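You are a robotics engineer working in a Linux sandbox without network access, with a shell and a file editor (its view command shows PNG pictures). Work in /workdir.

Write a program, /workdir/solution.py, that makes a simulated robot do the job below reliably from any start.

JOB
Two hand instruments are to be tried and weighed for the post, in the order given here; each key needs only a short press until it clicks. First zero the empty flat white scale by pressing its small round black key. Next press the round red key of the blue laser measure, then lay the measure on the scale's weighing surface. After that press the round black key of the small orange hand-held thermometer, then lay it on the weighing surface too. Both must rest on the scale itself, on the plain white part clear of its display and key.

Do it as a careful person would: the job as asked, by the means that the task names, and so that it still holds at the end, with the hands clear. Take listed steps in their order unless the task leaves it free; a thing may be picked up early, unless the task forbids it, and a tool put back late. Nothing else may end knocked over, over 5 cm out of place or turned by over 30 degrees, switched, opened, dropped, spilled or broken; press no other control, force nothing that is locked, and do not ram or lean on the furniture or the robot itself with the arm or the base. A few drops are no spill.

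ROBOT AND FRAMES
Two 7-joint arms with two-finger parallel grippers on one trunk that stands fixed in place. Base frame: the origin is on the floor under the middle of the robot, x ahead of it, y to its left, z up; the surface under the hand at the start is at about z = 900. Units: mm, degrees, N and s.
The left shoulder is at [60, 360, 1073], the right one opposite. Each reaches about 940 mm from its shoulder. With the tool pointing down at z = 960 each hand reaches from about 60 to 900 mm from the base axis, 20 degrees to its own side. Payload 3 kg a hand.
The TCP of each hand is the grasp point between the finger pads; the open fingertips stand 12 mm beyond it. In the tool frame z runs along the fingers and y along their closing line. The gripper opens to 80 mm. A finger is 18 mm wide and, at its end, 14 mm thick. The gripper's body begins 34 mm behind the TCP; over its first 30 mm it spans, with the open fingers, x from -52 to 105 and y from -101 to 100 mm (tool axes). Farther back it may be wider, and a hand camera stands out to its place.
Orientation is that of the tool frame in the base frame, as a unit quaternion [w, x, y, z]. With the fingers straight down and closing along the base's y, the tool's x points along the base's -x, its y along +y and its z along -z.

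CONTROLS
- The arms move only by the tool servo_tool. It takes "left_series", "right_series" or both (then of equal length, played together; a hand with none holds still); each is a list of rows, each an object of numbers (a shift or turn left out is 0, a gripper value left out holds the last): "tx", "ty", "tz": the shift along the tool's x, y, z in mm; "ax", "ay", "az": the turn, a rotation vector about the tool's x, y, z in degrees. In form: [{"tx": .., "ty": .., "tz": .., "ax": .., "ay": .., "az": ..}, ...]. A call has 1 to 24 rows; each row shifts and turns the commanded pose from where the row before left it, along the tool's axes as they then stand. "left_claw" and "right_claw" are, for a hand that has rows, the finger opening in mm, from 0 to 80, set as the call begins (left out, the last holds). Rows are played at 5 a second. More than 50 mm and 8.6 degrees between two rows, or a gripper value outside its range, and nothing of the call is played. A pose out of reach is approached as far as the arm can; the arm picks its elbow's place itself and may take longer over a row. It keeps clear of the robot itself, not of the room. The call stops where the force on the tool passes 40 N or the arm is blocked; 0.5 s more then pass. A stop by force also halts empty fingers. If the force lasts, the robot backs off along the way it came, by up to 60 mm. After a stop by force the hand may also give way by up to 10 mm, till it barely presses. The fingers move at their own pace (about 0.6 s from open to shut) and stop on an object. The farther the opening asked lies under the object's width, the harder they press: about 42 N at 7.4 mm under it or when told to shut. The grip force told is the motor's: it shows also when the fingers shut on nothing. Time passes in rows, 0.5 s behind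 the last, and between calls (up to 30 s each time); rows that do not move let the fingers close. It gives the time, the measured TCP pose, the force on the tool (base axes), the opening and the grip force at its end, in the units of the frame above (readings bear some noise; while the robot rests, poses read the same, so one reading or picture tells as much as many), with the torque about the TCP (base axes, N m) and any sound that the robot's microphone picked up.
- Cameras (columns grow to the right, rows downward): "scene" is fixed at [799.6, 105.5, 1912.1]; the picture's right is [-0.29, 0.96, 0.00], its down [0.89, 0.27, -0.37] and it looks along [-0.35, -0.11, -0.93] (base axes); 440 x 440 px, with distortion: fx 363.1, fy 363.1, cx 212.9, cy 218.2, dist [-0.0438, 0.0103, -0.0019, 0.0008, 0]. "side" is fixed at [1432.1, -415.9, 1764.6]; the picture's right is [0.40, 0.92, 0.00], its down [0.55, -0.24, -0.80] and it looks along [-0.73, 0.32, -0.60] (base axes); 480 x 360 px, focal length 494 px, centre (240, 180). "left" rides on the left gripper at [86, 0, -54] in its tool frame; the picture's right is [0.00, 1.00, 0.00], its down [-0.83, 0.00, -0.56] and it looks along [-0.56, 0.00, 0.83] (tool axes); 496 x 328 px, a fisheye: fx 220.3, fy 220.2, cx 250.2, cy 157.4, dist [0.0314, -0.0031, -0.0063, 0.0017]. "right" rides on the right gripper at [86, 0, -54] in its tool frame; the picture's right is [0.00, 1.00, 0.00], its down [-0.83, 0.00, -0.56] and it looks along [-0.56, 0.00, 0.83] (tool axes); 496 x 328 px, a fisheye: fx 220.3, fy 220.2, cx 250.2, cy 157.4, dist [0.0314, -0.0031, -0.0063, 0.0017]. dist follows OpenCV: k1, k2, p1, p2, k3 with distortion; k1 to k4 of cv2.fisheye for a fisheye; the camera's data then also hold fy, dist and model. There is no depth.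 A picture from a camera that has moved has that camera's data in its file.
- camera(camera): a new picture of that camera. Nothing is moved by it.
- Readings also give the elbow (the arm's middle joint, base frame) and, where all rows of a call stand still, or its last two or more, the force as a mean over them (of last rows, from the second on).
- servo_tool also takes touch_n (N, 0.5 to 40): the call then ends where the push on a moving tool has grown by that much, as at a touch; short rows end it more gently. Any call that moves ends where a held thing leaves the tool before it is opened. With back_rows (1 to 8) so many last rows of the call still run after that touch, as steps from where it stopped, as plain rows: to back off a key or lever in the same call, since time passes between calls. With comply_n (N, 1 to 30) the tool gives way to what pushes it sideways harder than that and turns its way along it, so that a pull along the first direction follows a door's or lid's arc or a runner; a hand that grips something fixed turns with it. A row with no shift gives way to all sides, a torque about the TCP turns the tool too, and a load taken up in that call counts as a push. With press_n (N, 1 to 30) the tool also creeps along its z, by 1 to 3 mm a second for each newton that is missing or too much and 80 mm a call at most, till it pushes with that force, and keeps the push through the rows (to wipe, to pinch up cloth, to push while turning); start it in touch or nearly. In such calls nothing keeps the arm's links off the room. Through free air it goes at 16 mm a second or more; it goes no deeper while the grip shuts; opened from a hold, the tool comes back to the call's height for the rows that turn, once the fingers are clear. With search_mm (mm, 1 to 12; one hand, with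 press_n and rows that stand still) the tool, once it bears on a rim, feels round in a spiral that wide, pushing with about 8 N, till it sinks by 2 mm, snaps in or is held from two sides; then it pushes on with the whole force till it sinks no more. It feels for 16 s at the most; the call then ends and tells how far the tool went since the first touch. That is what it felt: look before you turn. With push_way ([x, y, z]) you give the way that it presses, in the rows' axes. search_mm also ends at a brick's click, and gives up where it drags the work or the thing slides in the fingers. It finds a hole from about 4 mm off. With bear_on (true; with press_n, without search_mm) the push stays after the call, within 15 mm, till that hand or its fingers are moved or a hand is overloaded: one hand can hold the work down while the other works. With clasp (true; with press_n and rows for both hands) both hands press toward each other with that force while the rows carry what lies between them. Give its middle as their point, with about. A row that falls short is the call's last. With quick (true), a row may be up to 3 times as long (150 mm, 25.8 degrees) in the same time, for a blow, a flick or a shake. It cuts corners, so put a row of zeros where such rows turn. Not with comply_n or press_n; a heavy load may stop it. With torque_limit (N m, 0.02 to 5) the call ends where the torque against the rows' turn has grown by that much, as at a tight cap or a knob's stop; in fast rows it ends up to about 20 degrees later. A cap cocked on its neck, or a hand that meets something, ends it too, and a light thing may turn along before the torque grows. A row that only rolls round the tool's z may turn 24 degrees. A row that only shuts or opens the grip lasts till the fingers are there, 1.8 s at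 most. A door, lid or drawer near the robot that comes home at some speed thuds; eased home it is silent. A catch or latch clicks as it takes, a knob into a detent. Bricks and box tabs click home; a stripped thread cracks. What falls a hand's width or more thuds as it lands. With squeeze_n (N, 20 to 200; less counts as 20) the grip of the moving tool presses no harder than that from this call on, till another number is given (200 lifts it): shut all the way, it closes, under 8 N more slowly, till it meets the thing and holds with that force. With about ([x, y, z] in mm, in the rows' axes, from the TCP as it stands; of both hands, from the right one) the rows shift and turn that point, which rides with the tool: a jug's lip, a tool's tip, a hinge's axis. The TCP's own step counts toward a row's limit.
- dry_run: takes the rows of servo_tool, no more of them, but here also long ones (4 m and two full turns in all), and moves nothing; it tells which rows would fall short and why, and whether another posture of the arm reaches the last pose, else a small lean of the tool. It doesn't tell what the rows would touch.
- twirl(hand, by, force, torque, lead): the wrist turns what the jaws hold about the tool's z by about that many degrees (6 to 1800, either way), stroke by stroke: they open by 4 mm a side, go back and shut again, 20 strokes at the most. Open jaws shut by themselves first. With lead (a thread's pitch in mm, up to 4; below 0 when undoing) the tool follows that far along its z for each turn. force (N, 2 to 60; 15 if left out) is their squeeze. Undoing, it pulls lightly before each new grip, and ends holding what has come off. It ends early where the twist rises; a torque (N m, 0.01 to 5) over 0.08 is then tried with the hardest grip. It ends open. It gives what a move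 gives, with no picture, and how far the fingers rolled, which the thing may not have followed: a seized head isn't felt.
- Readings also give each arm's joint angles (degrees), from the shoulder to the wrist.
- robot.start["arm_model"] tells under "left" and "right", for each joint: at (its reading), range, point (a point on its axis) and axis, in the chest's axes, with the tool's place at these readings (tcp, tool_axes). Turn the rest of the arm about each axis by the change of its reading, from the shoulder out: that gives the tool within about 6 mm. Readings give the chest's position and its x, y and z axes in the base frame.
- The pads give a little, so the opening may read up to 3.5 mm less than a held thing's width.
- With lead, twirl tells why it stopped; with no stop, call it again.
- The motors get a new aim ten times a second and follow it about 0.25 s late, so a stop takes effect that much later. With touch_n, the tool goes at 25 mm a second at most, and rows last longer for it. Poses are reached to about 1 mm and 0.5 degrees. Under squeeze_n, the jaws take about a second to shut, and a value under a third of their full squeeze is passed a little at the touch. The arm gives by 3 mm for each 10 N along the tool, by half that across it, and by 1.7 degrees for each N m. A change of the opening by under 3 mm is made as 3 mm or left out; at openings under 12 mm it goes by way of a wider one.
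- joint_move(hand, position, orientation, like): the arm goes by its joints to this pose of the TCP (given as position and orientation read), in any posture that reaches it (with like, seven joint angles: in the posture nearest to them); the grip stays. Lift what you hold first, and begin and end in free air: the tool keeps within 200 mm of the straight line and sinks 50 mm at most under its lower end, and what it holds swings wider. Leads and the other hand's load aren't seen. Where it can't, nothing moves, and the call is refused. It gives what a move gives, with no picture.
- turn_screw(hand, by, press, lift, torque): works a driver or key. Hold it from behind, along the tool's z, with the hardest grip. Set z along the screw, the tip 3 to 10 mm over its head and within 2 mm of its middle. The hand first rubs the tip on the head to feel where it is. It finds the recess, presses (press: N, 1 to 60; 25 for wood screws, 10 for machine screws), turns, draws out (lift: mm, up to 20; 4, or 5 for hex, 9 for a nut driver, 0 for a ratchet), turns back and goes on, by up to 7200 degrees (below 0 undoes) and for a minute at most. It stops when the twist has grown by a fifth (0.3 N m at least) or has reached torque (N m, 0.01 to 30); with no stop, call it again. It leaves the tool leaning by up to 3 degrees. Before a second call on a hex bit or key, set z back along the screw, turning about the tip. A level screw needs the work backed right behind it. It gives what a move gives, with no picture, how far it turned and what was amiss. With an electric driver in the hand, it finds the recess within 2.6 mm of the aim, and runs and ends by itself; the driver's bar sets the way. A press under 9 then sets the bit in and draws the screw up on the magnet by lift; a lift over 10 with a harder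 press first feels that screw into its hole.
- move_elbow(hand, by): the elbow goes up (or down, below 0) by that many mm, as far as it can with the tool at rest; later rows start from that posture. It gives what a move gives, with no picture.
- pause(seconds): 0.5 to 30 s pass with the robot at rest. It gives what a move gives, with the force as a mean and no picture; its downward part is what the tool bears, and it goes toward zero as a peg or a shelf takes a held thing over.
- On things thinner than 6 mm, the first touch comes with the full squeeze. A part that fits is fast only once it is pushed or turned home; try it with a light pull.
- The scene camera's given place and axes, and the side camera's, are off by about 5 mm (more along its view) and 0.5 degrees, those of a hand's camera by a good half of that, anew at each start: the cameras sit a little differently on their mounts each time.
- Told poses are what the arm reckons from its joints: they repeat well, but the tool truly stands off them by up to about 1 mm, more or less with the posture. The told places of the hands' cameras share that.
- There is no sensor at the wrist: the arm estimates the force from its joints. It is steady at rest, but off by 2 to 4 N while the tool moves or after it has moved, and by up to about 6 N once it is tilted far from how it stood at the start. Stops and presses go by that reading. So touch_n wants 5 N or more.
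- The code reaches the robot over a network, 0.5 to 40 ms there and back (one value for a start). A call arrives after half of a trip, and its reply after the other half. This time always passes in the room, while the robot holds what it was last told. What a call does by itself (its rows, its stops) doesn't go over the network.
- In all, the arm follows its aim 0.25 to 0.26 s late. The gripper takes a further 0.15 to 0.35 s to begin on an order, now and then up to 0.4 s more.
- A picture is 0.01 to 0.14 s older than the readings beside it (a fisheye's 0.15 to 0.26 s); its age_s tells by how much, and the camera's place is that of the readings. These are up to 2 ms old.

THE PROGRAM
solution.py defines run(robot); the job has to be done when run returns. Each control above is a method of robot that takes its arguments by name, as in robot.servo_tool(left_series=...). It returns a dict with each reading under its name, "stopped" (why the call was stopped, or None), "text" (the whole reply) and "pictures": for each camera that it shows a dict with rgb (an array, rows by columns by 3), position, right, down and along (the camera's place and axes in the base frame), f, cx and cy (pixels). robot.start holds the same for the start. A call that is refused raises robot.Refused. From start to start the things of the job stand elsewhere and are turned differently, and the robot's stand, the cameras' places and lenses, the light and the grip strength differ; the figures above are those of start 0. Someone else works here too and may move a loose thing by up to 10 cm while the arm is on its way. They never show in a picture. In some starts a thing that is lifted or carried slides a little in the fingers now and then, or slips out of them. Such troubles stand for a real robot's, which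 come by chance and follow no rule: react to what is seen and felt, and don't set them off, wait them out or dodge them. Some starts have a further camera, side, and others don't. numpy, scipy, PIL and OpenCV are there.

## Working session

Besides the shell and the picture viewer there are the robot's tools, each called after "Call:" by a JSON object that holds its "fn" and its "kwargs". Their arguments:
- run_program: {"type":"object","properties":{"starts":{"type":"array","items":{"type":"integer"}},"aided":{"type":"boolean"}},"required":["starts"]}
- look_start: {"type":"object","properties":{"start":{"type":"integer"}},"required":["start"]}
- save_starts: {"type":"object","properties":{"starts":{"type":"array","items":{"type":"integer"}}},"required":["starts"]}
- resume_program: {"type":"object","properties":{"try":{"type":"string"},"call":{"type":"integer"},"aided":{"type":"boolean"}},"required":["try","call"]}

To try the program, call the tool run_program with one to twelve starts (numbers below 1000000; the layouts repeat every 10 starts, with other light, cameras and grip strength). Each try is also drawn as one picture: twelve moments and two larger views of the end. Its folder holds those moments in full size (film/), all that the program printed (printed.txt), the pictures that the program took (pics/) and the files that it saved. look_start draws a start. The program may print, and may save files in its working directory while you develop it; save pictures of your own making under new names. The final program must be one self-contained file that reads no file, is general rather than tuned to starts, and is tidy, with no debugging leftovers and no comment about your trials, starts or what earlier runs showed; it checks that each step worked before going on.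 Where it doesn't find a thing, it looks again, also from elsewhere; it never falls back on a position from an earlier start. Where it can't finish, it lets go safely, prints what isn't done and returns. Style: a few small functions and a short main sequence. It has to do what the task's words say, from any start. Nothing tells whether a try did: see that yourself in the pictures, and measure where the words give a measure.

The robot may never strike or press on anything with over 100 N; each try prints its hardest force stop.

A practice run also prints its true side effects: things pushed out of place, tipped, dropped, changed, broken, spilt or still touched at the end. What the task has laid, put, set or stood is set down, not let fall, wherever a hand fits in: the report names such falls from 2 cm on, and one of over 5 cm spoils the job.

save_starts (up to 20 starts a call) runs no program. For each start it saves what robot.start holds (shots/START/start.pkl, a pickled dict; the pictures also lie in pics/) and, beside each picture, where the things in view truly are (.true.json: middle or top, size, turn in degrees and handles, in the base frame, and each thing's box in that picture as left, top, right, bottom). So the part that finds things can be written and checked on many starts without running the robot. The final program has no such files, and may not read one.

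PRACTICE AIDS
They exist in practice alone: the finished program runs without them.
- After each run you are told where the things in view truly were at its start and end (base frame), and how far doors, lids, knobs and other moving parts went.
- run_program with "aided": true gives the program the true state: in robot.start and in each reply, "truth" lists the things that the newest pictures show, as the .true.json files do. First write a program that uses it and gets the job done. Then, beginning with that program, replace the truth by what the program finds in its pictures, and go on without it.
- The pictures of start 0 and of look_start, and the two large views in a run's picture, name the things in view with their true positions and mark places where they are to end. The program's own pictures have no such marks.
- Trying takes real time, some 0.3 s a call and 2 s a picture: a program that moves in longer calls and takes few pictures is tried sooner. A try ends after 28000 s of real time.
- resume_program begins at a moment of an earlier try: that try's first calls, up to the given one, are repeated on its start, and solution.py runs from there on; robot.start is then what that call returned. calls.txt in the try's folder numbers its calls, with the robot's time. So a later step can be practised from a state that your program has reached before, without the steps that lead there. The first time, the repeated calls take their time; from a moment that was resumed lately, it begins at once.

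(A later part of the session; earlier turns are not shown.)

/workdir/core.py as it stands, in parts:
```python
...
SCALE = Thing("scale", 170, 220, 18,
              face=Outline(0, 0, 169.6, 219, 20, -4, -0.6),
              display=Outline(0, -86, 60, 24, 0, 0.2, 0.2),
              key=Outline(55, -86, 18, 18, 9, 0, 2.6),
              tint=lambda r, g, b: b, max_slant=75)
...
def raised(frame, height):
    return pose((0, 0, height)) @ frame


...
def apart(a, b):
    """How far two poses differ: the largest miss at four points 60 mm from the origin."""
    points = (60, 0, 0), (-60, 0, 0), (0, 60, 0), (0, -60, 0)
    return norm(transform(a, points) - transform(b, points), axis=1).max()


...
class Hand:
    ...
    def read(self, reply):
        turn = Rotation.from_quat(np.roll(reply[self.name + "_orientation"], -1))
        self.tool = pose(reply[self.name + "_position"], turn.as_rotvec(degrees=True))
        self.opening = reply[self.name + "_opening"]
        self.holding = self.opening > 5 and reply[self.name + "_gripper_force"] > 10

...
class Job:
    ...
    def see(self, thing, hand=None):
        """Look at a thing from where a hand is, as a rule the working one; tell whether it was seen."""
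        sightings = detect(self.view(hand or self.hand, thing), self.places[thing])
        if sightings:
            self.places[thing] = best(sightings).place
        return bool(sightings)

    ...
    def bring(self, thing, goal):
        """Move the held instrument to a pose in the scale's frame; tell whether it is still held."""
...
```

```bash
cd /workdir && cat core.py && ls runs
```

```text
"""Zero the scale, then try the laser measure and the thermometer and lay each on the scale.

Things are found in the hand cameras by the outlines of their face, display and key.
A thing's frame has its origin in the middle of its top, x across it, y along it and z up.
Poses are 4x4 matrices; units are mm, degrees and N.
"""
from collections import namedtuple

import cv2
import numpy as np
from numpy.linalg import inv, norm
from scipy.optimize import least_squares
from scipy.spatial.transform import Rotation

# A rounded rectangle, with the height at which its edge shows on the camera's side and opposite.
Outline = namedtuple("Outline", "x y width length radius near_z far_z")
# tint is high on a thing's face and low around it; beyond max_slant, glare may hide the face.
Thing = namedtuple("Thing", "name width length height face display key tint max_slant")
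# The edges that agree with a place, as a share of those in view (quality) and of all (support).
Sighting = namedtuple("Sighting", "place quality support")

SCALE = Thing("scale", 170, 220, 18,
              face=Outline(0, 0, 169.6, 219, 20, -4, -0.6),
              display=Outline(0, -86, 60, 24, 0, 0.2, 0.2),
              key=Outline(55, -86, 18, 18, 9, 0, 2.6),
              tint=lambda r, g, b: b, max_slant=75)
LASER = Thing("laser measure", 50, 115, 29,
              face=Outline(0, 0.1, 40.4, 105.3, 2, -1.8, -1.4),
              display=Outline(0, 28, 36, 22.3, 0, 0.4, 0.4),
              key=Outline(0, -12.2, 18.8, 18.8, 9.4, 0.6, 4.7),
              tint=lambda r, g, b: b - r, max_slant=58)
THERMOMETER = Thing("thermometer", 45, 130, 33,
                    face=Outline(0, 0, 35.6, 122, 2, 0.8, -1.8),
                    display=Outline(0, 29.8, 32.5, 23.7, 0, 0.8, 0.8),
                    key=Outline(0, -20.1, 16.5, 16.5, 8.25, 1.3, 5.2),
                    tint=lambda r, g, b: np.minimum(r - 1.2 * g, 1.5 * (g - b)), max_slant=58)
INSTRUMENTS = LASER, THERMOMETER

BENCH_Z = 900
TRAVEL_Z = 1010             # above it the fingers are clear of all that lies on the bench
VIEWPOINTS = (560, 300, 1220), (470, 260, 1260), (560, 480, 1220), (700, 300, 1220)
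AIM_HEIGHT, SURVEY_HEIGHT = 42, 170
KEY_TOUCH = 9               # height of the TCP over a key's resting top as a press ends
GRIP_DEPTH = 10
CARRY_GAP = 14              # between a carried instrument and the top of the scale
LANE_START = 150            # how far beside the scale's middle an instrument is lined up
PLAIN_FROM, PLAIN_TO = -45, 81      # the stretch of the scale's y that the instruments share
SLOT_TOLERANCE = 6
WEAK_FIT, GOOD_FIT, SURE_FIT = 0.55, 0.72, 0.85
ROW_KEYS = "tx", "ty", "tz", "ax", "ay", "az"


class Failure(Exception):
    """A step cannot be finished."""


# ---------------------------------------------------------------- geometry

def pose(shift=(0, 0, 0), turn=(0, 0, 0)):
    """The pose given by a shift and a rotation vector."""
    matrix = np.eye(4)
    matrix[:3, :3] = Rotation.from_rotvec(turn, degrees=True).as_matrix()
    matrix[:3, 3] = shift
    return matrix


DOWNWARD = pose(turn=(0, 180, 0))


def transform(frame, points):
    return np.asarray(points, float) @ frame[:3, :3].T + frame[:3, 3]


def raised(frame, height):
    return pose((0, 0, height)) @ frame


def levelled(frame):
    return pose(frame[:3, 3], (0, 0, np.degrees(np.arctan2(frame[1, 0], frame[0, 0]))))


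def apart(a, b):
    """How far two poses differ: the largest miss at four points 60 mm from the origin."""
    points = (60, 0, 0), (-60, 0, 0), (0, 60, 0), (0, -60, 0)
    return norm(transform(a, points) - transform(b, points), axis=1).max()


def inside(outline, x, y):
    dx = abs(x - outline.x) - outline.width / 2 + outline.radius
    dy = abs(y - outline.y) - outline.length / 2 + outline.radius
    return np.hypot(dx.clip(0), dy.clip(0)) <= outline.radius


def on_face(thing, x, y):
    """Which points are on the face of a thing, and not on its display or key."""
    return inside(thing.face, x, y) & ~inside(thing.display, x, y) & ~inside(thing.key, x, y)


def silhouette(outline, eye):
    """Points along an outline as it shows from eye, and their outward normals."""
    half = np.array([outline.width / 2, outline.length / 2, 0])
    if outline.radius >= half[0]:
        angles = np.radians(np.arange(0, 360, 10))
        normals, along = np.c_[np.cos(angles), np.sin(angles), 0 * angles], 0
    else:
        normals = np.repeat([(1, 0, 0), (0, 1, 0), (-1, 0, 0), (0, -1, 0)], 12, axis=0)
        along = np.cross((0, 0, 1), normals) * np.tile(np.linspace(-0.85, 0.85, 12), 4)[:, None]
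    points = normals * half + along * (half - outline.radius) + (outline.x, outline.y, 0)
    points[:, 2] = np.where(((eye - points) * normals).sum(1) > 0, outline.near_z, outline.far_z)
    return points, normals


# ------------------------------------------------------------------ vision

class View:
    """A fisheye picture, tinted for one thing, with the boxes (pose, size) that block its sight."""

    def __init__(self, thing, picture, depth_error, blocks):
        self.thing, self.camera, self.blocks = thing, picture, blocks
        self.image = thing.tint(*picture["rgb"].astype(np.float32).transpose(2, 0, 1)).clip(0)
        self.axes = np.array([picture["right"], picture["down"], picture["along"]], float)
        self.eye = picture["position"] + depth_error * self.axes[2]
        self.centre = np.array([picture["cx"], picture["cy"]])

    def project(self, points):
        rays = (points - self.eye) @ self.axes.T
        off_axis = norm(rays[..., :2], axis=-1, keepdims=True) + 1e-9
        angle = np.arctan2(off_axis, rays[..., 2:])
        radius = angle * np.polyval([*self.camera["dist"][3::-1], 1], angle ** 2)
        return rays[..., :2] / off_axis * radius * (self.camera["f"], self.camera["fy"]) + self.centre

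    def sample(self, pixels):
        return cv2.remap(self.image, pixels.astype(np.float32), None, cv2.INTER_LINEAR)

    def shows(self, points):
        """Which points are in the picture, seen steeply enough, and not behind a block."""
        pixels, rays = self.project(points), self.eye - points
        shown = ((pixels > 4) & (pixels < np.subtract(self.image.shape[::-1], 5))).all(1)
        shown &= norm(pixels - self.centre, axis=1) < 0.48 * self.image.shape[1]
        shown &= rays[:, 2] > norm(rays, axis=1) * np.cos(np.radians(self.thing.max_slant))
        for middle, size in self.blocks:
            start, ends = transform(inv(middle), self.eye), transform(inv(middle), points)
            crossings = (np.outer((-0.5, 0.5), size)[:, None] - start) / (ends - start + 1e-9)
            shown &= crossings.min(0).max(1).clip(0) > crossings.max(0).min(1).clip(None, 1)
        return shown


def rough_places(view, top_z, mm=3):
    """The places at which a top view of the level top_z looks most like the thing."""
    middle = view.eye + view.axes[2] * (top_z - view.eye[2]) / view.axes[2, 2]
    x, y = np.mgrid[-450:450:mm, -450:450:mm] + middle[:2, None, None]
    top = view.sample(view.project(np.dstack([x, y, np.full(x.shape, top_z)])))
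    reach = int(np.hypot(view.thing.width, view.thing.length) / 2 / mm) + 3
    a, b = np.mgrid[-reach:reach + 1, -reach:reach + 1] * mm
    scores, yaws = np.zeros(top.shape), np.zeros(top.shape)
    for yaw in range(0, 360, 6):
        cos, sin = np.cos(np.radians(yaw)), np.sin(np.radians(yaw))
        face = on_face(view.thing, cos * a + sin * b, cos * b - sin * a).astype(np.uint8)
        rim = cv2.morphologyEx(face, cv2.MORPH_GRADIENT, np.ones((5, 5))) > 0
        pattern, mean = (face - face[rim].mean()) * rim, rim / rim.sum()
        variance = (cv2.filter2D(top * top, -1, mean) - cv2.filter2D(top, -1, mean) ** 2).clip(0)
        score = cv2.filter2D(top, -1, pattern / norm(pattern)) / np.sqrt((variance + 25) * rim.sum())
        yaws[score > scores] = yaw
        scores = np.maximum(scores, score)
    places = []
    for _ in range(4):
        peak = np.unravel_index(scores.argmax(), scores.shape)
        scores[np.hypot(x - x[peak], y - y[peak]) < 20] = 0
        places += [pose((x[peak], y[peak], top_z), (0, 0, yaws[peak] + flip)) for flip in (0, 180)]
    return places


def face_edges(thing, eye):
    """Points on the edges of a thing's face, and the normals that lead off the face there."""
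    points, normals = zip(*(silhouette(outline, eye) for outline in (thing.face, thing.display, thing.key)))
    points, normals = np.vstack(points), np.vstack([normals[0], -normals[1], -normals[2]])
    broad = on_face(thing, *(points - 3 * normals).T[:2])
    return points[broad], normals[broad]


def match_edges(view, place, points, normals, reach):
    """Seek each edge within reach: give its pixel and normal, whether it is there, and its leeway."""
    pixels, outside, ahead = (view.project(transform(place, points + step))
                              for step in (0, normals, np.cross((0, 0, 1), normals)))
    across = (ahead - pixels)[:, ::-1] * (1, -1)
    across /= norm(across, axis=1, keepdims=True)
    per_mm = ((outside - pixels) * across).sum(1, keepdims=True)
    across, per_mm = across * np.sign(per_mm), abs(per_mm)
    steps, blur = np.linspace(-1, 1, 41), 1 + 0.2 * per_mm
    offsets = steps * np.maximum(reach * per_mm, 2.5)
    bright, dark, beyond = (view.sample(pixels[:, None] + across[:, None] * (offsets + shift)[..., None])
                            for shift in (-blur, blur, blur + 2.5 * per_mm))
    drop = bright - np.maximum(dark, beyond)        # thin lettering makes no edge
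    at = np.arange(len(points)), (drop * (1 - 0.4 * steps ** 2)).argmax(1)
    found = (drop[at] > np.maximum(0.1 * bright[at], 4)) & (abs(steps[at[1]]) < 1)
    return pixels + across * offsets[at][:, None], across, found, 0.8 + 0.6 * per_mm[:, 0]


def fit(view, place, least_shown, flat=True):
    """Refine a place on the picture's edges, of which at least a given share has to be in view."""
    place, freedoms = (levelled(place), np.eye(6)[[0, 1, 2, 5]]) if flat else (place, np.eye(6))
    points, normals = face_edges(view.thing, transform(inv(place), view.eye))
    for reach in (8, 8, 5, 3, 2):
        shown = view.shows(transform(place, points))
        if shown.mean() < least_shown:
            return Sighting(place, 0, 0)
        edges, across, found, leeway = match_edges(view, place, points, normals, reach)

        def moved(change):
            return place @ pose(*(change @ freedoms).reshape(2, 3))

        def misses(change):
            return ((view.project(transform(moved(change), points)) - edges) * across).sum(1)

        solution = least_squares(lambda change: np.r_[misses(change)[shown & found], 0.1 * change],
                                 np.zeros(len(freedoms)), loss="cauchy", f_scale=0.35 * reach, max_nfev=15)
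        agree = found & (abs(misses(solution.x)) < leeway)
        place = moved(solution.x)
    return Sighting(place, agree[shown].mean(), (agree & shown).mean())


def best(sightings):
    return max(sightings, key=lambda sighting: sighting.quality * sighting.support)


def best_fit(view, guesses, least_shown):
    """The best fit from these guesses; the thing counts as flat unless a tilt fits clearly better."""
    flat = best(fit(view, guess, least_shown) for guess in guesses)
    tilted = best(fit(view, guess, least_shown, flat=False) for guess in guesses)
    return tilted if tilted.quality > max(flat.quality + 0.12, SURE_FIT) else flat


def detect(view, expected=None):
    """The credible sightings of a thing: where it is expected, else anywhere on bench or scale."""
    nearby = Sighting(None, 0, 0) if expected is None else best_fit(view, [expected], 0.25)
    sightings = [nearby] if nearby.quality >= WEAK_FIT else []
    if nearby.quality < SURE_FIT:
        for support in (0,) if view.thing is SCALE else (0, SCALE.height):
            anywhere = best_fit(view, rough_places(view, BENCH_Z + support + view.thing.height), 0.55)
            if anywhere.quality >= GOOD_FIT:
                sightings.append(anywhere)
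    return sightings


# ------------------------------------------------------------------- hands

class Hand:
    """One arm with its gripper and camera; side is 1 for the left one and -1 for the right."""

    def __init__(self, robot, name, side):
        self.robot, self.name, self.side = robot, name, side
        self.depth_error = 0.0      # how much farther along its view the camera sits than is told
        self.read(robot.start)

    def read(self, reply):
        turn = Rotation.from_quat(np.roll(reply[self.name + "_orientation"], -1))
        self.tool = pose(reply[self.name + "_position"], turn.as_rotvec(degrees=True))
        self.opening = reply[self.name + "_opening"]
        self.holding = self.opening > 5 and reply[self.name + "_gripper_force"] > 10

    def view(self, thing, blocks):
        """A new picture for a look at a thing, which the gripper and further blocks may hide."""
        parts = [((0, 0, -48), (50, 210, 34))]
        for side in (-1, 1):
            parts += [((0, side * (self.opening / 2 + 8), -2), (21, 19, 31)),
                      ((0, side * (self.opening / 2 + 18), -20), (24, 36, 28))]
        gripper = [(self.tool @ pose(middle), size) for middle, size in parts]
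        picture = self.robot.camera(camera=self.name)["pictures"][self.name]
        return View(thing, picture, self.depth_error, blocks + gripper)

    def ease(self, tool):
        """How well a pose of the tool suits the wrist, with a slight liking for the present one."""
        return tool[:3, 0] @ (np.array([-1, self.side, 0]) + 0.3 * self.tool[:3, 0])

    def pose_at(self, spot):
        """The pose of the tool that points down at a spot and closes along the spot's x."""
        return max((spot @ pose(turn=(0, 0, yaw)) @ DOWNWARD for yaw in (90, -90)), key=self.ease)

    def servo(self, rows, claw=None, **options):
        options[self.name + "_series"] = [dict(zip(ROW_KEYS, map(float, row))) for row in rows]
        if claw is not None:
            options[self.name + "_claw"] = float(claw)
        reply = self.robot.servo_tool(**options)
        self.read(reply)
        return reply

    def move(self, target, step=45, **options):
        """Go straight to a pose, step mm a row; tell whether nothing stopped the hand."""
        change = inv(self.tool) @ target
        shift, turn = change[:3, 3], Rotation.from_matrix(change[:3, :3]).as_rotvec(degrees=True)
        count = int(max(norm(shift) / step, norm(turn) / 8)) + 1
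        rows = [np.r_[transform(pose(turn=-turn * i / count), shift), turn] / count for i in range(count)]
        return not any(self.servo(rows[i:i + 24], **options)["stopped"] for i in range(0, count, 24))

    def travel(self, target, claw):
        """Go to a pose with empty fingers; unless it is close by, rise first and come from above."""
        legs = [(target, 45, claw)]
        if apart(self.tool, target) > 15:
            up, across = (raised(frame, max(TRAVEL_Z - frame[2, 3], 0)) for frame in (self.tool, target))
            legs = [(up, 20, None), (across, 45, claw), (target, 20, claw)]
        for stop, step, opening in legs:
            there = apart(self.tool, stop) < 2 and (opening is None or abs(self.opening - opening) < 3)
            if not there and not self.move(stop, step, claw=opening):
                raise Failure(f"the {self.name} hand was stopped on its way")

    def withdraw(self, viewpoint=VIEWPOINTS[0]):
        self.travel(pose(np.multiply(viewpoint, (1, self.side, 1))) @ DOWNWARD, claw=80)

    def click(self, key, force):
        """Press a key briefly; tell whether it clicked. The touch also gauges the camera's depth."""
        self.move(raised(key, 24), step=10)
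        stroke = [(0, 0, 1.6)] * 22 + [(0, 0, -10)] * 2
        if "click" not in self.servo(stroke, touch_n=force, back_rows=2)["text"]:
            return False
        seen_too_high = key[2, 3] - (self.tool[2, 3] - 20 - KEY_TOUCH)
        self.depth_error = np.clip(self.depth_error + seen_too_high, -12, 12)
        return True

    def set_fingers(self, opening):
        self.servo([(0, 0, 0)] * 4, claw=opening)

    def set_down(self):
        """Lower what the fingers hold until it bears, and let go of it."""
        if self.holding:
            opening = min(self.opening + 10, 80)
            self.move(raised(self.tool, -48), step=1.5, touch_n=6)
            self.set_fingers(opening)


# --------------------------------------------------------------------- job

class Job:
    """The two hands, the one at work, where each thing was last seen, and the slots on the scale."""

    def __init__(self, robot):
        self.hands = Hand(robot, "left", 1), Hand(robot, "right", -1)
        self.hand = self.hands[0]
        self.places, self.slot_y = {}, {}

    def view(self, hand, thing):
        return hand.view(thing, [(place @ pose((0, 0, -other.height / 2)),
                                  (other.width + 4, other.length + 4, other.height + 4))
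                                 for other, place in self.places.items() if other not in (thing, SCALE)])

    def see(self, thing, hand=None):
        """Look at a thing from where a hand is, as a rule the working one; tell whether it was seen."""
        sightings = detect(self.view(hand or self.hand, thing), self.places[thing])
        if sightings:
            self.places[thing] = best(sightings).place
        return bool(sightings)

    def search(self, thing):
        """Draw both hands back and look for a thing, from one viewpoint after another."""
        for viewpoint in VIEWPOINTS:
            for hand in self.hands:
                hand.withdraw(viewpoint)
            sightings = [sighting for hand in self.hands for sighting in detect(self.view(hand, thing))]
            if sightings:
                self.places[thing] = best(sightings).place
                return
        raise Failure(f"the {thing.name} is nowhere to be seen")

    def turn_to(self, thing):
        """Find a thing and give the work to the hand on its side."""
        self.search(thing)
        key_y = transform(self.places[thing], (thing.key.x, thing.key.y, 0))[1]
        self.hand = max(self.hands, key=lambda hand: hand.side * key_y)

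    def hover(self, thing, spot, height, claw):
        """Follow a thing until the hand is seen to be over a spot on it; give its pose at the spot."""
        target = self.hand.pose_at(self.places[thing] @ spot)
        for _ in range(8):
            self.hand.travel(raised(target, height), claw)
            if not self.see(thing):
                self.search(thing)
            aimed, target = target, self.hand.pose_at(self.places[thing] @ spot)
            if apart(aimed, target) < height / 10 and apart(self.hand.tool, raised(target, height)) < 15:
                return target
        raise Failure(f"the {self.hand.name} hand cannot get over the {thing.name}")

    def press_key(self, thing):
        self.turn_to(thing)
        for force in (8, 8, 12, 18):
            key = self.hover(thing, pose((thing.key.x, thing.key.y, thing.key.far_z)), AIM_HEIGHT, claw=0)
            if self.hand.click(key, force):
                return
        raise Failure(f"the key of the {thing.name} does not click")

    def survey_scale(self):
        self.hover(SCALE, pose(turn=(0, 0, 90)), SURVEY_HEIGHT, claw=80)

    def share_slots(self, first):
        """Give each instrument a crosswise slot; the far one goes to the hand that is nearer to it."""
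        second, = set(INSTRUMENTS) - {first}
        near, far = (second, first) if self.hand.side * self.places[SCALE][1, 3] > 0 else (first, second)
        self.slot_y = {near: PLAIN_FROM + near.width / 2, far: PLAIN_TO - far.width / 2}

    def slots(self, thing, height):
        """An instrument's two ways to lie in its slot, in the scale's frame, with its top at a height."""
        return [pose((0, self.slot_y[thing], height), (0, 0, yaw)) for yaw in (90, -90)]

    def pick(self, thing):
        """Grip an instrument at its middle, or nearer an end if a finger meets something there."""
        for along in (0, 25, -25):
            grip = self.hover(thing, pose((0, along, -GRIP_DEPTH)), AIM_HEIGHT, claw=thing.width + 16)
            self.hand.move(grip, step=3, touch_n=8)
            if apart(self.hand.tool, grip) < 8:
                self.hand.set_fingers(0)
                return abs(self.hand.opening - thing.width) < 4
        return False

    def bring(self, thing, goal):
        """Move the held instrument to a pose in the scale's frame; tell whether it is still held."""
        sighting = fit(self.view(self.hand, thing), self.places[thing], 0.12)
        place = sighting.place if sighting.quality >= GOOD_FIT else self.places[thing]
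        held = inv(self.hand.tool) @ place
        arrived = self.hand.move(self.places[SCALE] @ goal @ inv(held), step=20)
        self.places[thing] = self.hand.tool @ held
        return arrived and self.hand.holding

    def carry(self, thing):
        """Lift the held instrument, line it up beside the scale and take it to just over its slot."""
        scale, place, height = self.places[SCALE], self.places[thing], CARRY_GAP + thing.height
        start = levelled(inv(scale) @ place)
        over = max(self.slots(thing, height),
                   key=lambda slot: self.hand.ease(scale @ slot @ inv(place) @ self.hand.tool))
        beside = pose((np.clip(1.5 * start[0, 3], -LANE_START, LANE_START), 0, 0)) @ over
        if all(self.bring(thing, goal) for goal in (raised(start, height - start[2, 3]), beside, over)):
            if not self.see(SCALE):
                self.see(SCALE, next(hand for hand in self.hands if hand is not self.hand))
            self.bring(thing, over)

    def rests_in_slot(self, thing):
        """Look from above whether an instrument lies flat in its slot."""
        self.survey_scale()
        if not self.see(thing):
            return False
        place = inv(self.places[SCALE]) @ self.places[thing]
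        miss = min(apart(place, slot) for slot in self.slots(thing, place[2, 3]))
        return miss < SLOT_TOLERANCE and abs(place[2, 3] - thing.height) < 10

    def lay(self, thing):
        self.survey_scale()
        if not self.slot_y:
            self.share_slots(thing)
        for _ in range(8):
            if self.pick(thing):
                self.carry(thing)
            self.hand.set_down()
            if self.rests_in_slot(thing):
                return
        raise Failure(f"the {thing.name} does not come to rest in its slot")

    def confirm(self, thing):
        """See that an instrument still lies well, and lay it anew if it does not."""
        if not self.rests_in_slot(thing):
            self.turn_to(thing)
            self.lay(thing)

    def clear_hands(self):
        for hand in self.hands:
            try:
                hand.set_down()
                hand.withdraw()
            except (Failure, hand.robot.Refused) as trouble:
                print(f"The {hand.name} hand is not drawn back: {trouble}.")


def run(robot):
    job = Job(robot)
    steps = [(job.press_key, SCALE),
             (job.press_key, LASER), (job.lay, LASER),
             (job.press_key, THERMOMETER), (job.lay, THERMOMETER),
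             (job.confirm, LASER), (job.confirm, THERMOMETER)]
    try:
        while steps:
            action, thing = steps[0]
            action(thing)
            steps.pop(0)
        print("Done: the scale is zeroed, and both instruments are tried and rest on it.")
    except (Failure, robot.Refused) as trouble:
        undone = ", ".join(f"{action.__name__} ({thing.name})" for action, thing in steps)
        print(f"Stopped, since {trouble}. Not done: {undone}.")
    job.clear_hands()
002_start0
003_start1
003_start10
003_start2
003_start3
003_start4
003_start5
003_start6
003_start7
003_start8
003_start9
004_start1
005_start1
006_start0
006_start2
006_start3
006_start5
006_start7
006_start8
007_start2
007_start4
007_start6
007_start7
007_start8
007_start9
```

```bash
cd /workdir && cat hook.py && echo ---- && cat runs/007_start2/out.txt && echo ---- && cat runs/007_start4/out.txt
```

```text
# ---- development hooks
import pickle, re, io
_LOG=[]; _T={}; _NOW=[0]; _buf=io.StringIO(); _print=print
def print(*a): _print(*a,file=_buf)
_NAMES={SCALE:'grout scale',LASER:'laser measure',THERMOMETER:'infrared thermometer'}
np.set_printoptions(precision=1,suppress=True,linewidth=200)
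_servo=Hand.servo
def servo(self,rows,claw=None,**o):
    r=_servo(self,rows,claw,**o); _NOW[0]=r['time_s']
    ex=[l for l in r['text'].split('\n') if not re.match('left|right|chest|time',l)]
    if ex or r['stopped']: print(r['time_s'],self.name,self.tool[:3,3],self.opening,[e[:90] for e in ex])
    return r
Hand.servo=servo
_init=Job.__init__
def init(self,robot):
    class R:
        Refused=robot.Refused; start=robot.start
        def servo_tool(s,**k): return robot.servo_tool(**k)
        def camera(s,**k):
            r=robot.camera(**k)
            for x in r.get('truth') or []: _T[x['name']]=x
            return r
    _init(self,R())
Job.__init__=init
def _tell(view,s,tag=''):
    t=_T.get(_NAMES[view.thing]); msg=''
    if s and t:
        G=pose((*t['centre'][:2],t['foot_top_z'][1]),(0,0,t['yaw']))
        msg=f"err {s.place[:3,3]-G[:3,3]} {Rotation.from_matrix((inv(G)@s.place)[:3,:3]).as_rotvec(degrees=True)} true {t['centre']} {t['yaw']} {t['tilt']}"
    elif s: msg=f"at {s.place[:3,3]} yaw {np.degrees(np.arctan2(s.place[1,0],s.place[0,0])):.1f} tilt {np.degrees(np.arccos(min(1,s.place[2,2]))):.0f}"
    print(' ',_NOW[0],view.thing.name[:5],tag,view.eye.round(),'%.2f'%s.quality if s else None,msg)
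_detect=detect
def detect(view,expected=None):
    S=_detect(view,expected); _tell(view,best(S) if S else None); return S
_fit=fit
def fit(view,place,least,flat=True):
    s=_fit(view,place,least,flat)
    if least<.2: _tell(view,s,'held')
    return s
_view=Job.view
def view(self,hand,thing):
    v=_view(self,hand,thing)
    _LOG.append((thing.name,hand.name,v.camera,hand.depth_error,v.blocks,self.places.get(thing),dict(_T),hand.tool,hand.opening,_NOW[0]))
    return v
Job.view=view
_pick=Job.pick; _N=[0]
def pick(self,thing): _N[0]+=1; print('pick',thing.name); return _pick(self,thing)
Job.pick=pick
_run=run
def run(robot):
    try: _run(robot)
    finally:
        pickle.dump(_LOG,open('log.pkl','wb')); open("out.txt","w").write(_buf.getvalue()); _print('picks',_N[0],_buf.getvalue().splitlines()[-1])
----
  2.9 scale  [ 475.  299. 1273.] 0.97 at [703.6  -1.6 924.8] yaw -90.2 tilt 0
  2.9 scale  [ 475. -300. 1274.] 0.93 at [712.4  -1.6 918.3] yaw -90.3 tilt 0
  9.4 scale  [ 533.  -56. 1024.] 0.99 err [ 0.8 -2.3  2.5] [ 0.   0.  -0.4] true [710.0, 0.0, 909.0] -90.0 0
  10.4 scale  [ 538.  -55. 1019.] 1.00 err [ 1.  -2.9  2.4] [ 0.   0.  -0.4] true [710.0, 0.0, 909.0] -90.0 0
15.5 right [624.  -57.3 950.1] 0.0 ['a touch in row 13; it went on from row 23', 'heard: click']
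  19.5 laser  [ 475.  299. 1273.] 0.96 err [-6.  -2.4  5.4] [ 0.   0.  -0.7] true [668.0, -140.0, 914.0] 73.0 0
  19.5 laser  [ 476. -300. 1273.] 1.00 err [ 1.6 -3.5  0.4] [ 0.  0. -0.] true [668.0, -140.0, 914.0] 73.0 0
  27.9 laser  [ 600. -122. 1029.] 1.00 err [ 1.1 -2.3  0.6] [ 0.  0. -0.] true [668.0, -140.0, 914.0] 73.0 0
33.0 right [ 681.4 -146.2  962.2] 0.0 ['a touch in row 13; it went on from row 23', 'heard: click']
  37.6 scale  [ 711.  -87. 1142.] 0.98 err [ 3.7  3.1 -0.8] [ 0.   0.  -0.5] true [710.0, 0.0, 909.0] -90.0 0
pick laser measure
  42.2 laser  [ 589. -117. 1012.] 1.00 err [ 3.1 -1.9 -0.2] [0. 0. 0.] true [668.0, -140.0, 914.0] 73.0 0
  47.5 laser held [ 590. -118.  971.] 1.00 err [ 2.6 -2.  -1.1] [ 0.   0.  -0.3] true [668.0, -143.0, 915.0] 73.0 0
  48.5 laser held [ 590. -115. 1003.] 1.00 err [ 2.7 -1.8 -1. ] [0.  0.  0.2] true [668.0, -140.0, 946.0] 73.0 0
  51.9 laser held [ 689. -232. 1003.] 1.00 err [ 3.2  4.  -0.7] [0.  0.  0.2] true [689.0, -151.0, 947.0] 179.0 0
  54.1 scale  [ 691.  -81. 1003.] 1.00 err [ 4.1  1.5 -0.4] [ 0.   0.  -0.2] true [710.0, 0.0, 909.0] -90.0 0
  54.1 laser held [ 691.  -81. 1003.] 1.00 err [ 2.7  3.7 -0.7] [ 0.   0.  -0.3] true [691.0, 0.0, 947.0] 180.0 0
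58.2 right [691.6   0.8 937. ] 49.9 ['stopped in row 14 (right hand): the force on the tool changed by as much as was asked; the']
  62.6 scale  [ 714.  -83. 1140.] 0.95 err [ 4.   1.7 -1.2] [ 0.   0.  -0.4] true [710.0, 0.0, 909.0] -90.0 0
  62.6 laser  [ 714.  -83. 1139.] 1.00 err [ 4.1  2.  -0.8] [ 0.   0.  -0.3] true [691.0, -2.0, 932.0] 180.0 0
  65.8 therm  [ 475.  299. 1273.] 0.79 err [-4.  -1.5  1.5] [ 0.  0. -0.] true [660.0, 208.0, 916.0] -131.0 0
  65.8 therm  [ 475. -300. 1271.] None 
  73.4 therm  [ 578.  275. 1036.] 0.89 err [-3.6  4.7  6.5] [ 0.   0.  -0.6] true [660.0, 208.0, 916.0] -131.0 0
  74.2 therm  [ 578.  282. 1040.] 0.90 err [-3.5  4.9  6.4] [ 0.   0.  -0.5] true [660.0, 208.0, 916.0] -131.0 0
80.1 left [640.9 225.8 966.7] 0.0 ['a touch in row 17; it went on from row 23', 'heard: click']
  83.2 scale  [ 716.   84. 1134.] 0.96 err [3.8 3.3 0.8] [ 0.   0.  -0.3] true [710.0, 0.0, 909.0] -90.0 0
pick thermometer
  86.1 therm  [ 597.  267. 1019.] 0.91 err [-0.4  1.9  1. ] [ 0.   0.  -0.5] true [660.0, 208.0, 916.0] -131.0 0
  86.9 therm  [ 599.  264. 1013.] 0.92 err [-0.1  2.2  0.3] [ 0.   0.  -0.5] true [660.0, 208.0, 916.0] -131.0 0
  92.3 therm held [599. 263. 971.] 0.91 err [-0.8  2.5 -0. ] [ 0.   0.  -0.5] true [661.0, 209.0, 917.0] -131.0 0
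  93.3 therm held [ 599.  262. 1003.] 0.91 err [-0.7  3.  -0.3] [ 0.   0.  -0.5] true [661.0, 207.0, 949.0] -131.0 0
  95.2 therm held [ 772.  234. 1003.] 0.94 err [ 2.8  2.9 -0.5] [0.  0.  0.1] true [771.0, 151.0, 949.0] -180.0 0
  97.4 scale  [ 770.   83. 1004.] None 
  97.4 scale  [ 475. -300. 1271.] 0.84 err [ 3.7 -2.1 -2. ] [ 0.   0.  -0.4] true [710.0, 0.0, 909.0] -90.0 0
  97.4 therm held [ 770.   83. 1005.] 0.91 err [ 2.5  2.5 -0. ] [ 0.   0.  -0.3] true [769.0, 0.0, 950.0] 180.0 0
102.8 left [769.7  -3.5 941.3] 45.0 ['stopped in row 12 (left hand): the force on the tool changed by as much as was asked; the ']
  107.0 scale  [ 715.   79. 1134.] 0.98 err [1.5 2.6 1.2] [ 0.   0.  -0.1] true [710.0, 0.0, 909.0] -90.0 0
  107.0 therm  [ 715.   79. 1134.] 0.88 err [1.5 2.2 1.1] [ 0.   0.  -0.4] true [770.0, -5.0, 934.0] 180.0 0
  107.9 scale  [ 714.   84. 1137.] 0.80 err [ 0.5  4.5 -0.5] [ 0.  0. -0.] true [710.0, 0.0, 909.0] -90.0 0
  107.9 laser  [ 714.   84. 1137.] 1.00 err [2.4 3.  0.7] [ 0.   0.  -0.4] true [691.0, -2.0, 932.0] 180.0 0
  109.6 scale  [ 712.   86. 1136.] 0.83 err [1.8 3.5 0.3] [ 0.   0.  -0.1] true [710.0, 0.0, 909.0] -90.0 0
  109.6 therm  [ 712.   86. 1135.] 0.88 err [ 1.7  2.7 -0.3] [ 0.   0.  -0.4] true [770.0, -5.0, 934.0] 180.0 0
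  114.4 therm  [ 479.  299. 1268.] 0.75 err [-6.1 -0.1  1.3] [ 0.   0.  -0.2] true [770.0, -5.0, 934.0] 180.0 0
  114.4 therm  [ 475. -300. 1271.] 0.87 err [-2.6 -7.6  3. ] [ 0.   0.  -0.7] true [770.0, -5.0, 934.0] 180.0 0
  123.3 scale  [ 713.   84. 1136.] 0.98 err [1.3 2.6 0.4] [ 0.  0. -0.] true [710.0, 0.0, 909.0] -90.0 0
pick thermometer
  125.7 therm  [ 767.   70. 1032.] 0.81 err [ 2.2  2.4 -0.6] [ 0.   0.  -0.5] true [770.0, -5.0, 934.0] 180.0 0
  129.0 therm  [ 767.   70. 1033.] 0.85 err [ 2.2  1.9 -0.5] [ 0.   0.  -0.5] true [770.0, -5.0, 934.0] 180.0 0
  137.1 therm held [775.  78. 987.] 1.00 err [2.2 2.8 0.1] [0.  0.  0.4] true [773.0, -5.0, 935.0] 179.0 0
  137.9 therm held [ 772.   77. 1002.] 1.00 err [2.5 2.8 0.4] [0.  0.  0.3] true [770.0, -6.0, 949.0] 179.0 0
  138.7 therm held [ 769.   74. 1002.] 0.97 err [ 3.2  2.7 -0.3] [ 0.   0.  -0.1] true [767.0, -9.0, 949.0] 180.0 0
  139.6 scale  [ 769.   83. 1002.] None 
  139.6 scale  [ 475. -300. 1271.] 0.85 err [ 4.  -1.3 -3.1] [ 0.   0.  -0.4] true [710.0, 0.0, 909.0] -90.0 0
  139.6 therm held [ 769.   83. 1002.] 1.00 err [3.  2.6 0.4] [ 0.  0. -0.] true [767.0, 0.0, 949.0] 180.0 0
143.8 left [769.4  -2.6 939.8] 45.0 ['stopped in row 11 (left hand): the force on the tool changed by as much as was asked; the ']
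  148.3 scale  [ 716.   81. 1133.] 0.96 err [1.8 3.1 1.3] [ 0.   0.  -0.1] true [710.0, 0.0, 909.0] -90.0 0
  148.3 therm  [ 716.   81. 1133.] 0.88 err [2.  2.6 2. ] [ 0.   0.  -0.2] true [769.0, -4.0, 934.0] 180.0 0
Done: the scale is zeroed, and both instruments are tried and rest on it.
----
  3.3 scale  [ 473.  299. 1274.] 0.97 at [707.5  -1.4 918.9] yaw -90.1 tilt 0
  3.3 scale  [ 474. -299. 1274.] 0.98 at [713.3  -2.3 912.2] yaw -90.3 tilt 0
  9.1 scale  [ 541.  -56. 1012.] 1.00 err [ 1.5 -2.3 -4.2] [ 0.   0.  -0.8] true [710.0, 0.0, 909.0] -90.0 0
13.3 right [624.4 -55.9 950.8] 0.0 ['a touch in row 9; it went on from row 23', 'heard: click']
  18.7 laser  [ 473.  299. 1274.] None 
  18.7 laser  [ 471. -301. 1279.] 1.00 err [-0.6 -3.2 -1.4] [ 0.   0.  -0.2] true [788.0, -219.0, 914.0] -7.0 0
  26.9 laser  [ 774. -323. 1032.] 1.00 err [ 0.8 -2.8 -1.6] [ 0.   0.  -0.2] true [788.0, -219.0, 914.0] -7.0 0
31.6 right [ 786.7 -233.6  963.8] 0.0 ['a touch in row 12; it went on from row 23', 'heard: click']
  34.5 scale  [ 709.  -93. 1145.] 0.98 err [ 1.8 -4.7  0.5] [ 0.   0.  -0.4] true [710.0, 0.0, 909.0] -90.0 0
pick laser measure
  38.8 laser  [ 778. -313. 1020.] 0.98 err [ 0.4 -3.5  1. ] [ 0.   0.  -0.2] true [788.0, -219.0, 914.0] -7.0 0
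  43.9 laser held [ 777. -313.  980.] 1.00 err [ 0.8 -3.6  1.5] [ 0.   0.  -0.2] true [788.0, -219.0, 915.0] -7.0 0
  44.8 laser held [ 776. -313. 1011.] 1.00 err [ 0.  -3.6  1.2] [ 0.   0.  -0.3] true [788.0, -219.0, 945.0] -7.0 0
46.4 right [ 767.  -155.1  950.3] 40.2 ['stopped in row 4 (right hand): the held thing left the tool; the commanded pose is now the']
  48.8 scale  [ 712.  -96. 1149.] 0.98 err [ 1.2 -3.8 -0.4] [ 0.   0.  -0.4] true [710.0, 0.0, 909.0] -90.0 0
  48.8 laser  [ 712.  -96. 1149.] None 
pick laser measure
  53.1 laser  [ 768. -246. 1054.] 1.00 err [ 1.7 -3.5  2.2] [ 0.   0.  -0.3] true [767.0, -156.0, 914.0] -3.0 0
  58.3 laser  [ 763. -251. 1024.] 0.99 err [ 0.9 -3.7  1.4] [ 0.   0.  -0.4] true [767.0, -156.0, 914.0] -3.0 0
  63.5 laser held [ 763. -250.  981.] 1.00 err [ 0.7 -3.6  1.5] [ 0.   0.  -0.4] true [768.0, -156.0, 915.0] -3.0 0
64.6 right [ 767.1 -159.4  949.6] 40.2 ['stopped in row 2 (right hand): the held thing left the tool; the commanded pose is now the']
  67.4 scale  [ 710.  -96. 1148.] 0.98 err [ 0.9 -5.  -0.6] [ 0.   0.  -0.4] true [710.0, 0.0, 909.0] -90.0 0
  67.4 laser  [ 710.  -96. 1148.] None 
pick laser measure
  71.8 laser  [ 762. -251. 1054.] 1.00 err [ 1.7 -4.   3.7] [ 0.   0.  -0.6] true [768.0, -156.0, 914.0] -3.0 0
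  77.0 laser  [ 763. -251. 1026.] 0.94 err [ 1.2 -4.   2.5] [ 0.   0.  -0.5] true [768.0, -156.0, 914.0] -3.0 0
  82.2 laser held [ 763. -251.  981.] 1.00 err [ 0.2 -3.5  1.3] [ 0.   0.  -0.6] true [769.0, -156.0, 915.0] -3.0 0
  83.2 laser held [ 763. -251. 1012.] 1.00 err [ 0.4 -3.9  0.9] [ 0.   0.  -0.5] true [769.0, -156.0, 945.0] -3.0 0
  83.9 laser held [ 765. -247. 1011.] 1.00 err [ 0.6 -2.8  0.8] [ 0.   0.  -0.5] true [765.0, -153.0, 944.0] 0.0 0
  86.1 scale  [ 766.  -97. 1012.] 0.99 err [ 1.3 -3.6  1.5] [ 0.   0.  -0.2] true [710.0, 0.0, 909.0] -90.0 0
  86.1 laser held [ 766.  -97. 1012.] 1.00 err [ 1.2 -3.1  1.7] [ 0.   0.  -0.4] true [766.0, -2.0, 945.0] 0.0 0
90.0 right [767.2  -4.  938.9] 49.9 ['stopped in row 13 (right hand): the force on the tool changed by as much as was asked; the']
  95.0 scale  [ 710.  -95. 1150.] 0.95 err [ 1.5 -3.6  1.1] [ 0.   0.  -0.3] true [710.0, 0.0, 909.0] -90.0 0
  95.0 laser  [ 710.  -95. 1150.] 1.00 err [ 1.1 -4.4  2.7] [ 0.   0.  -0.1] true [766.0, 0.0, 932.0] 0.0 0
  98.1 therm  [ 473.  298. 1274.] 1.00 err [-6.1 -1.4  3.4] [ 0.   0.  -0.1] true [666.0, 402.0, 916.0] 168.0 0
  98.1 therm  [ 470. -301. 1281.] None 
  107.2 therm  [ 681.  504. 1038.] 1.00 err [ 1.6  1.3 -0. ] [0.  0.  0.3] true [666.0, 402.0, 916.0] 168.0 0
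  108.0 therm  [ 688.  506. 1033.] 1.00 err [2.  1.6 2.4] [0.  0.  0.4] true [666.0, 402.0, 916.0] 168.0 0
113.3 left [672.4 423.6 966.9] 0.0 ['a touch in row 15; it went on from row 23', 'heard: click']
  117.7 scale  [ 712.   81. 1140.] 0.97 err [ 0.5  0.3 -1.1] [0.  0.  0.1] true [710.0, 0.0, 909.0] -90.0 0
pick thermometer
  122.2 therm  [ 684.  484. 1019.] 1.00 err [ 0.7 -0.4 -0.9] [0.  0.  0.2] true [667.0, 402.0, 916.0] 168.0 0
  127.6 therm held [684. 484. 974.] 0.95 err [ 1.6 -0.2 -1.2] [0.  0.  0.1] true [667.0, 402.0, 917.0] 168.0 0
  128.6 therm held [ 683.  484. 1006.] 0.92 err [ 1.4  0.1 -1.7] [0.  0.  0.1] true [666.0, 402.0, 949.0] 168.0 0
  131.7 therm held [ 687.  235. 1006.] 0.97 err [ 1.1  1.3 -1.8] [0.  0.  0.2] true [688.0, 150.0, 949.0] -180.0 0
  133.8 scale  [ 687.   83. 1005.] 0.98 err [ 1.4 -2.6 -0.9] [0.  0.  0.1] true [710.0, 0.0, 909.0] -90.0 0
  133.8 therm held [ 687.   83. 1005.] 0.92 err [ 1.7  1.2 -1.1] [0.  0.  0.2] true [687.0, -2.0, 949.0] 180.0 0
137.9 left [687.9  -3.2 940.3] 44.9 ['stopped in row 14 (left hand): the force on the tool changed by as much as was asked; the ']
  141.8 scale  [ 711.   81. 1139.] 0.98 err [0.7 0.4 3.3] [ 0.  0. -0.] true [710.0, 0.0, 909.0] -90.0 0
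  141.8 therm  [ 711.   81. 1138.] 1.00 err [ 0.7 -0.  -1.5] [0.  0.  0.1] true [688.0, -4.0, 934.0] -180.0 0
  142.6 scale  [ 710.   85. 1142.] 0.98 err [-0.1  0.3 -1.1] [0.  0.  0.1] true [710.0, 0.0, 909.0] -90.0 0
  142.6 laser  [ 710.   85. 1142.] 1.00 err [ 0.4  0.5 -1.5] [0.  0.  0.4] true [766.0, 0.0, 932.0] 0.0 0
  143.4 scale  [ 708.   84. 1138.] 0.98 err [ 0.6 -0.2 -2.4] [0.  0.  0.1] true [710.0, 0.0, 909.0] -90.0 0
  143.4 therm  [ 708.   84. 1138.] 1.00 err [ 0.3  0.8 -2.1] [0. 0. 0.] true [688.0, -4.0, 934.0] -180.0 0
Done: the scale is zeroed, and both instruments are tried and rest on it.
```

```bash
cd /workdir && cp core.py core_v2.py && python - <<'E'
s=open('core.py').read()
old='''        if all(self.bring(thing, goal) for goal in (raised(start, height - start[2, 3]), beside, over)):
            if not self.see(SCALE):
                self.see(SCALE, next(hand for hand in self.hands if hand is not self.hand))
            self.bring(thing, over)
'''
new='''        if all(self.bring(thing, goal) for goal in (raised(start, height - start[2, 3]), beside, over)):
            self.recheck_scale()
            self.bring(thing, over)
'''
assert old in s
s=s.replace(old,new)
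old='''    def carry(self, thing):
'''
new='''    def recheck_scale(self):
        """See whether the scale has been moved; if not, its place from the survey is the more exact."""
        surveyed = self.places[SCALE]
        if not self.see(SCALE):
            self.see(SCALE, next(hand for hand in self.hands if hand is not self.hand))
        if apart(surveyed, self.places[SCALE]) < 15:
            self.places[SCALE] = surveyed

    def carry(self, thing):
'''
s=s.replace(old,new)
open('core.py','w').write(s)
E
cat core.py hook.py > solution.py; python -c "import solution"
```

```text
(no output)
```

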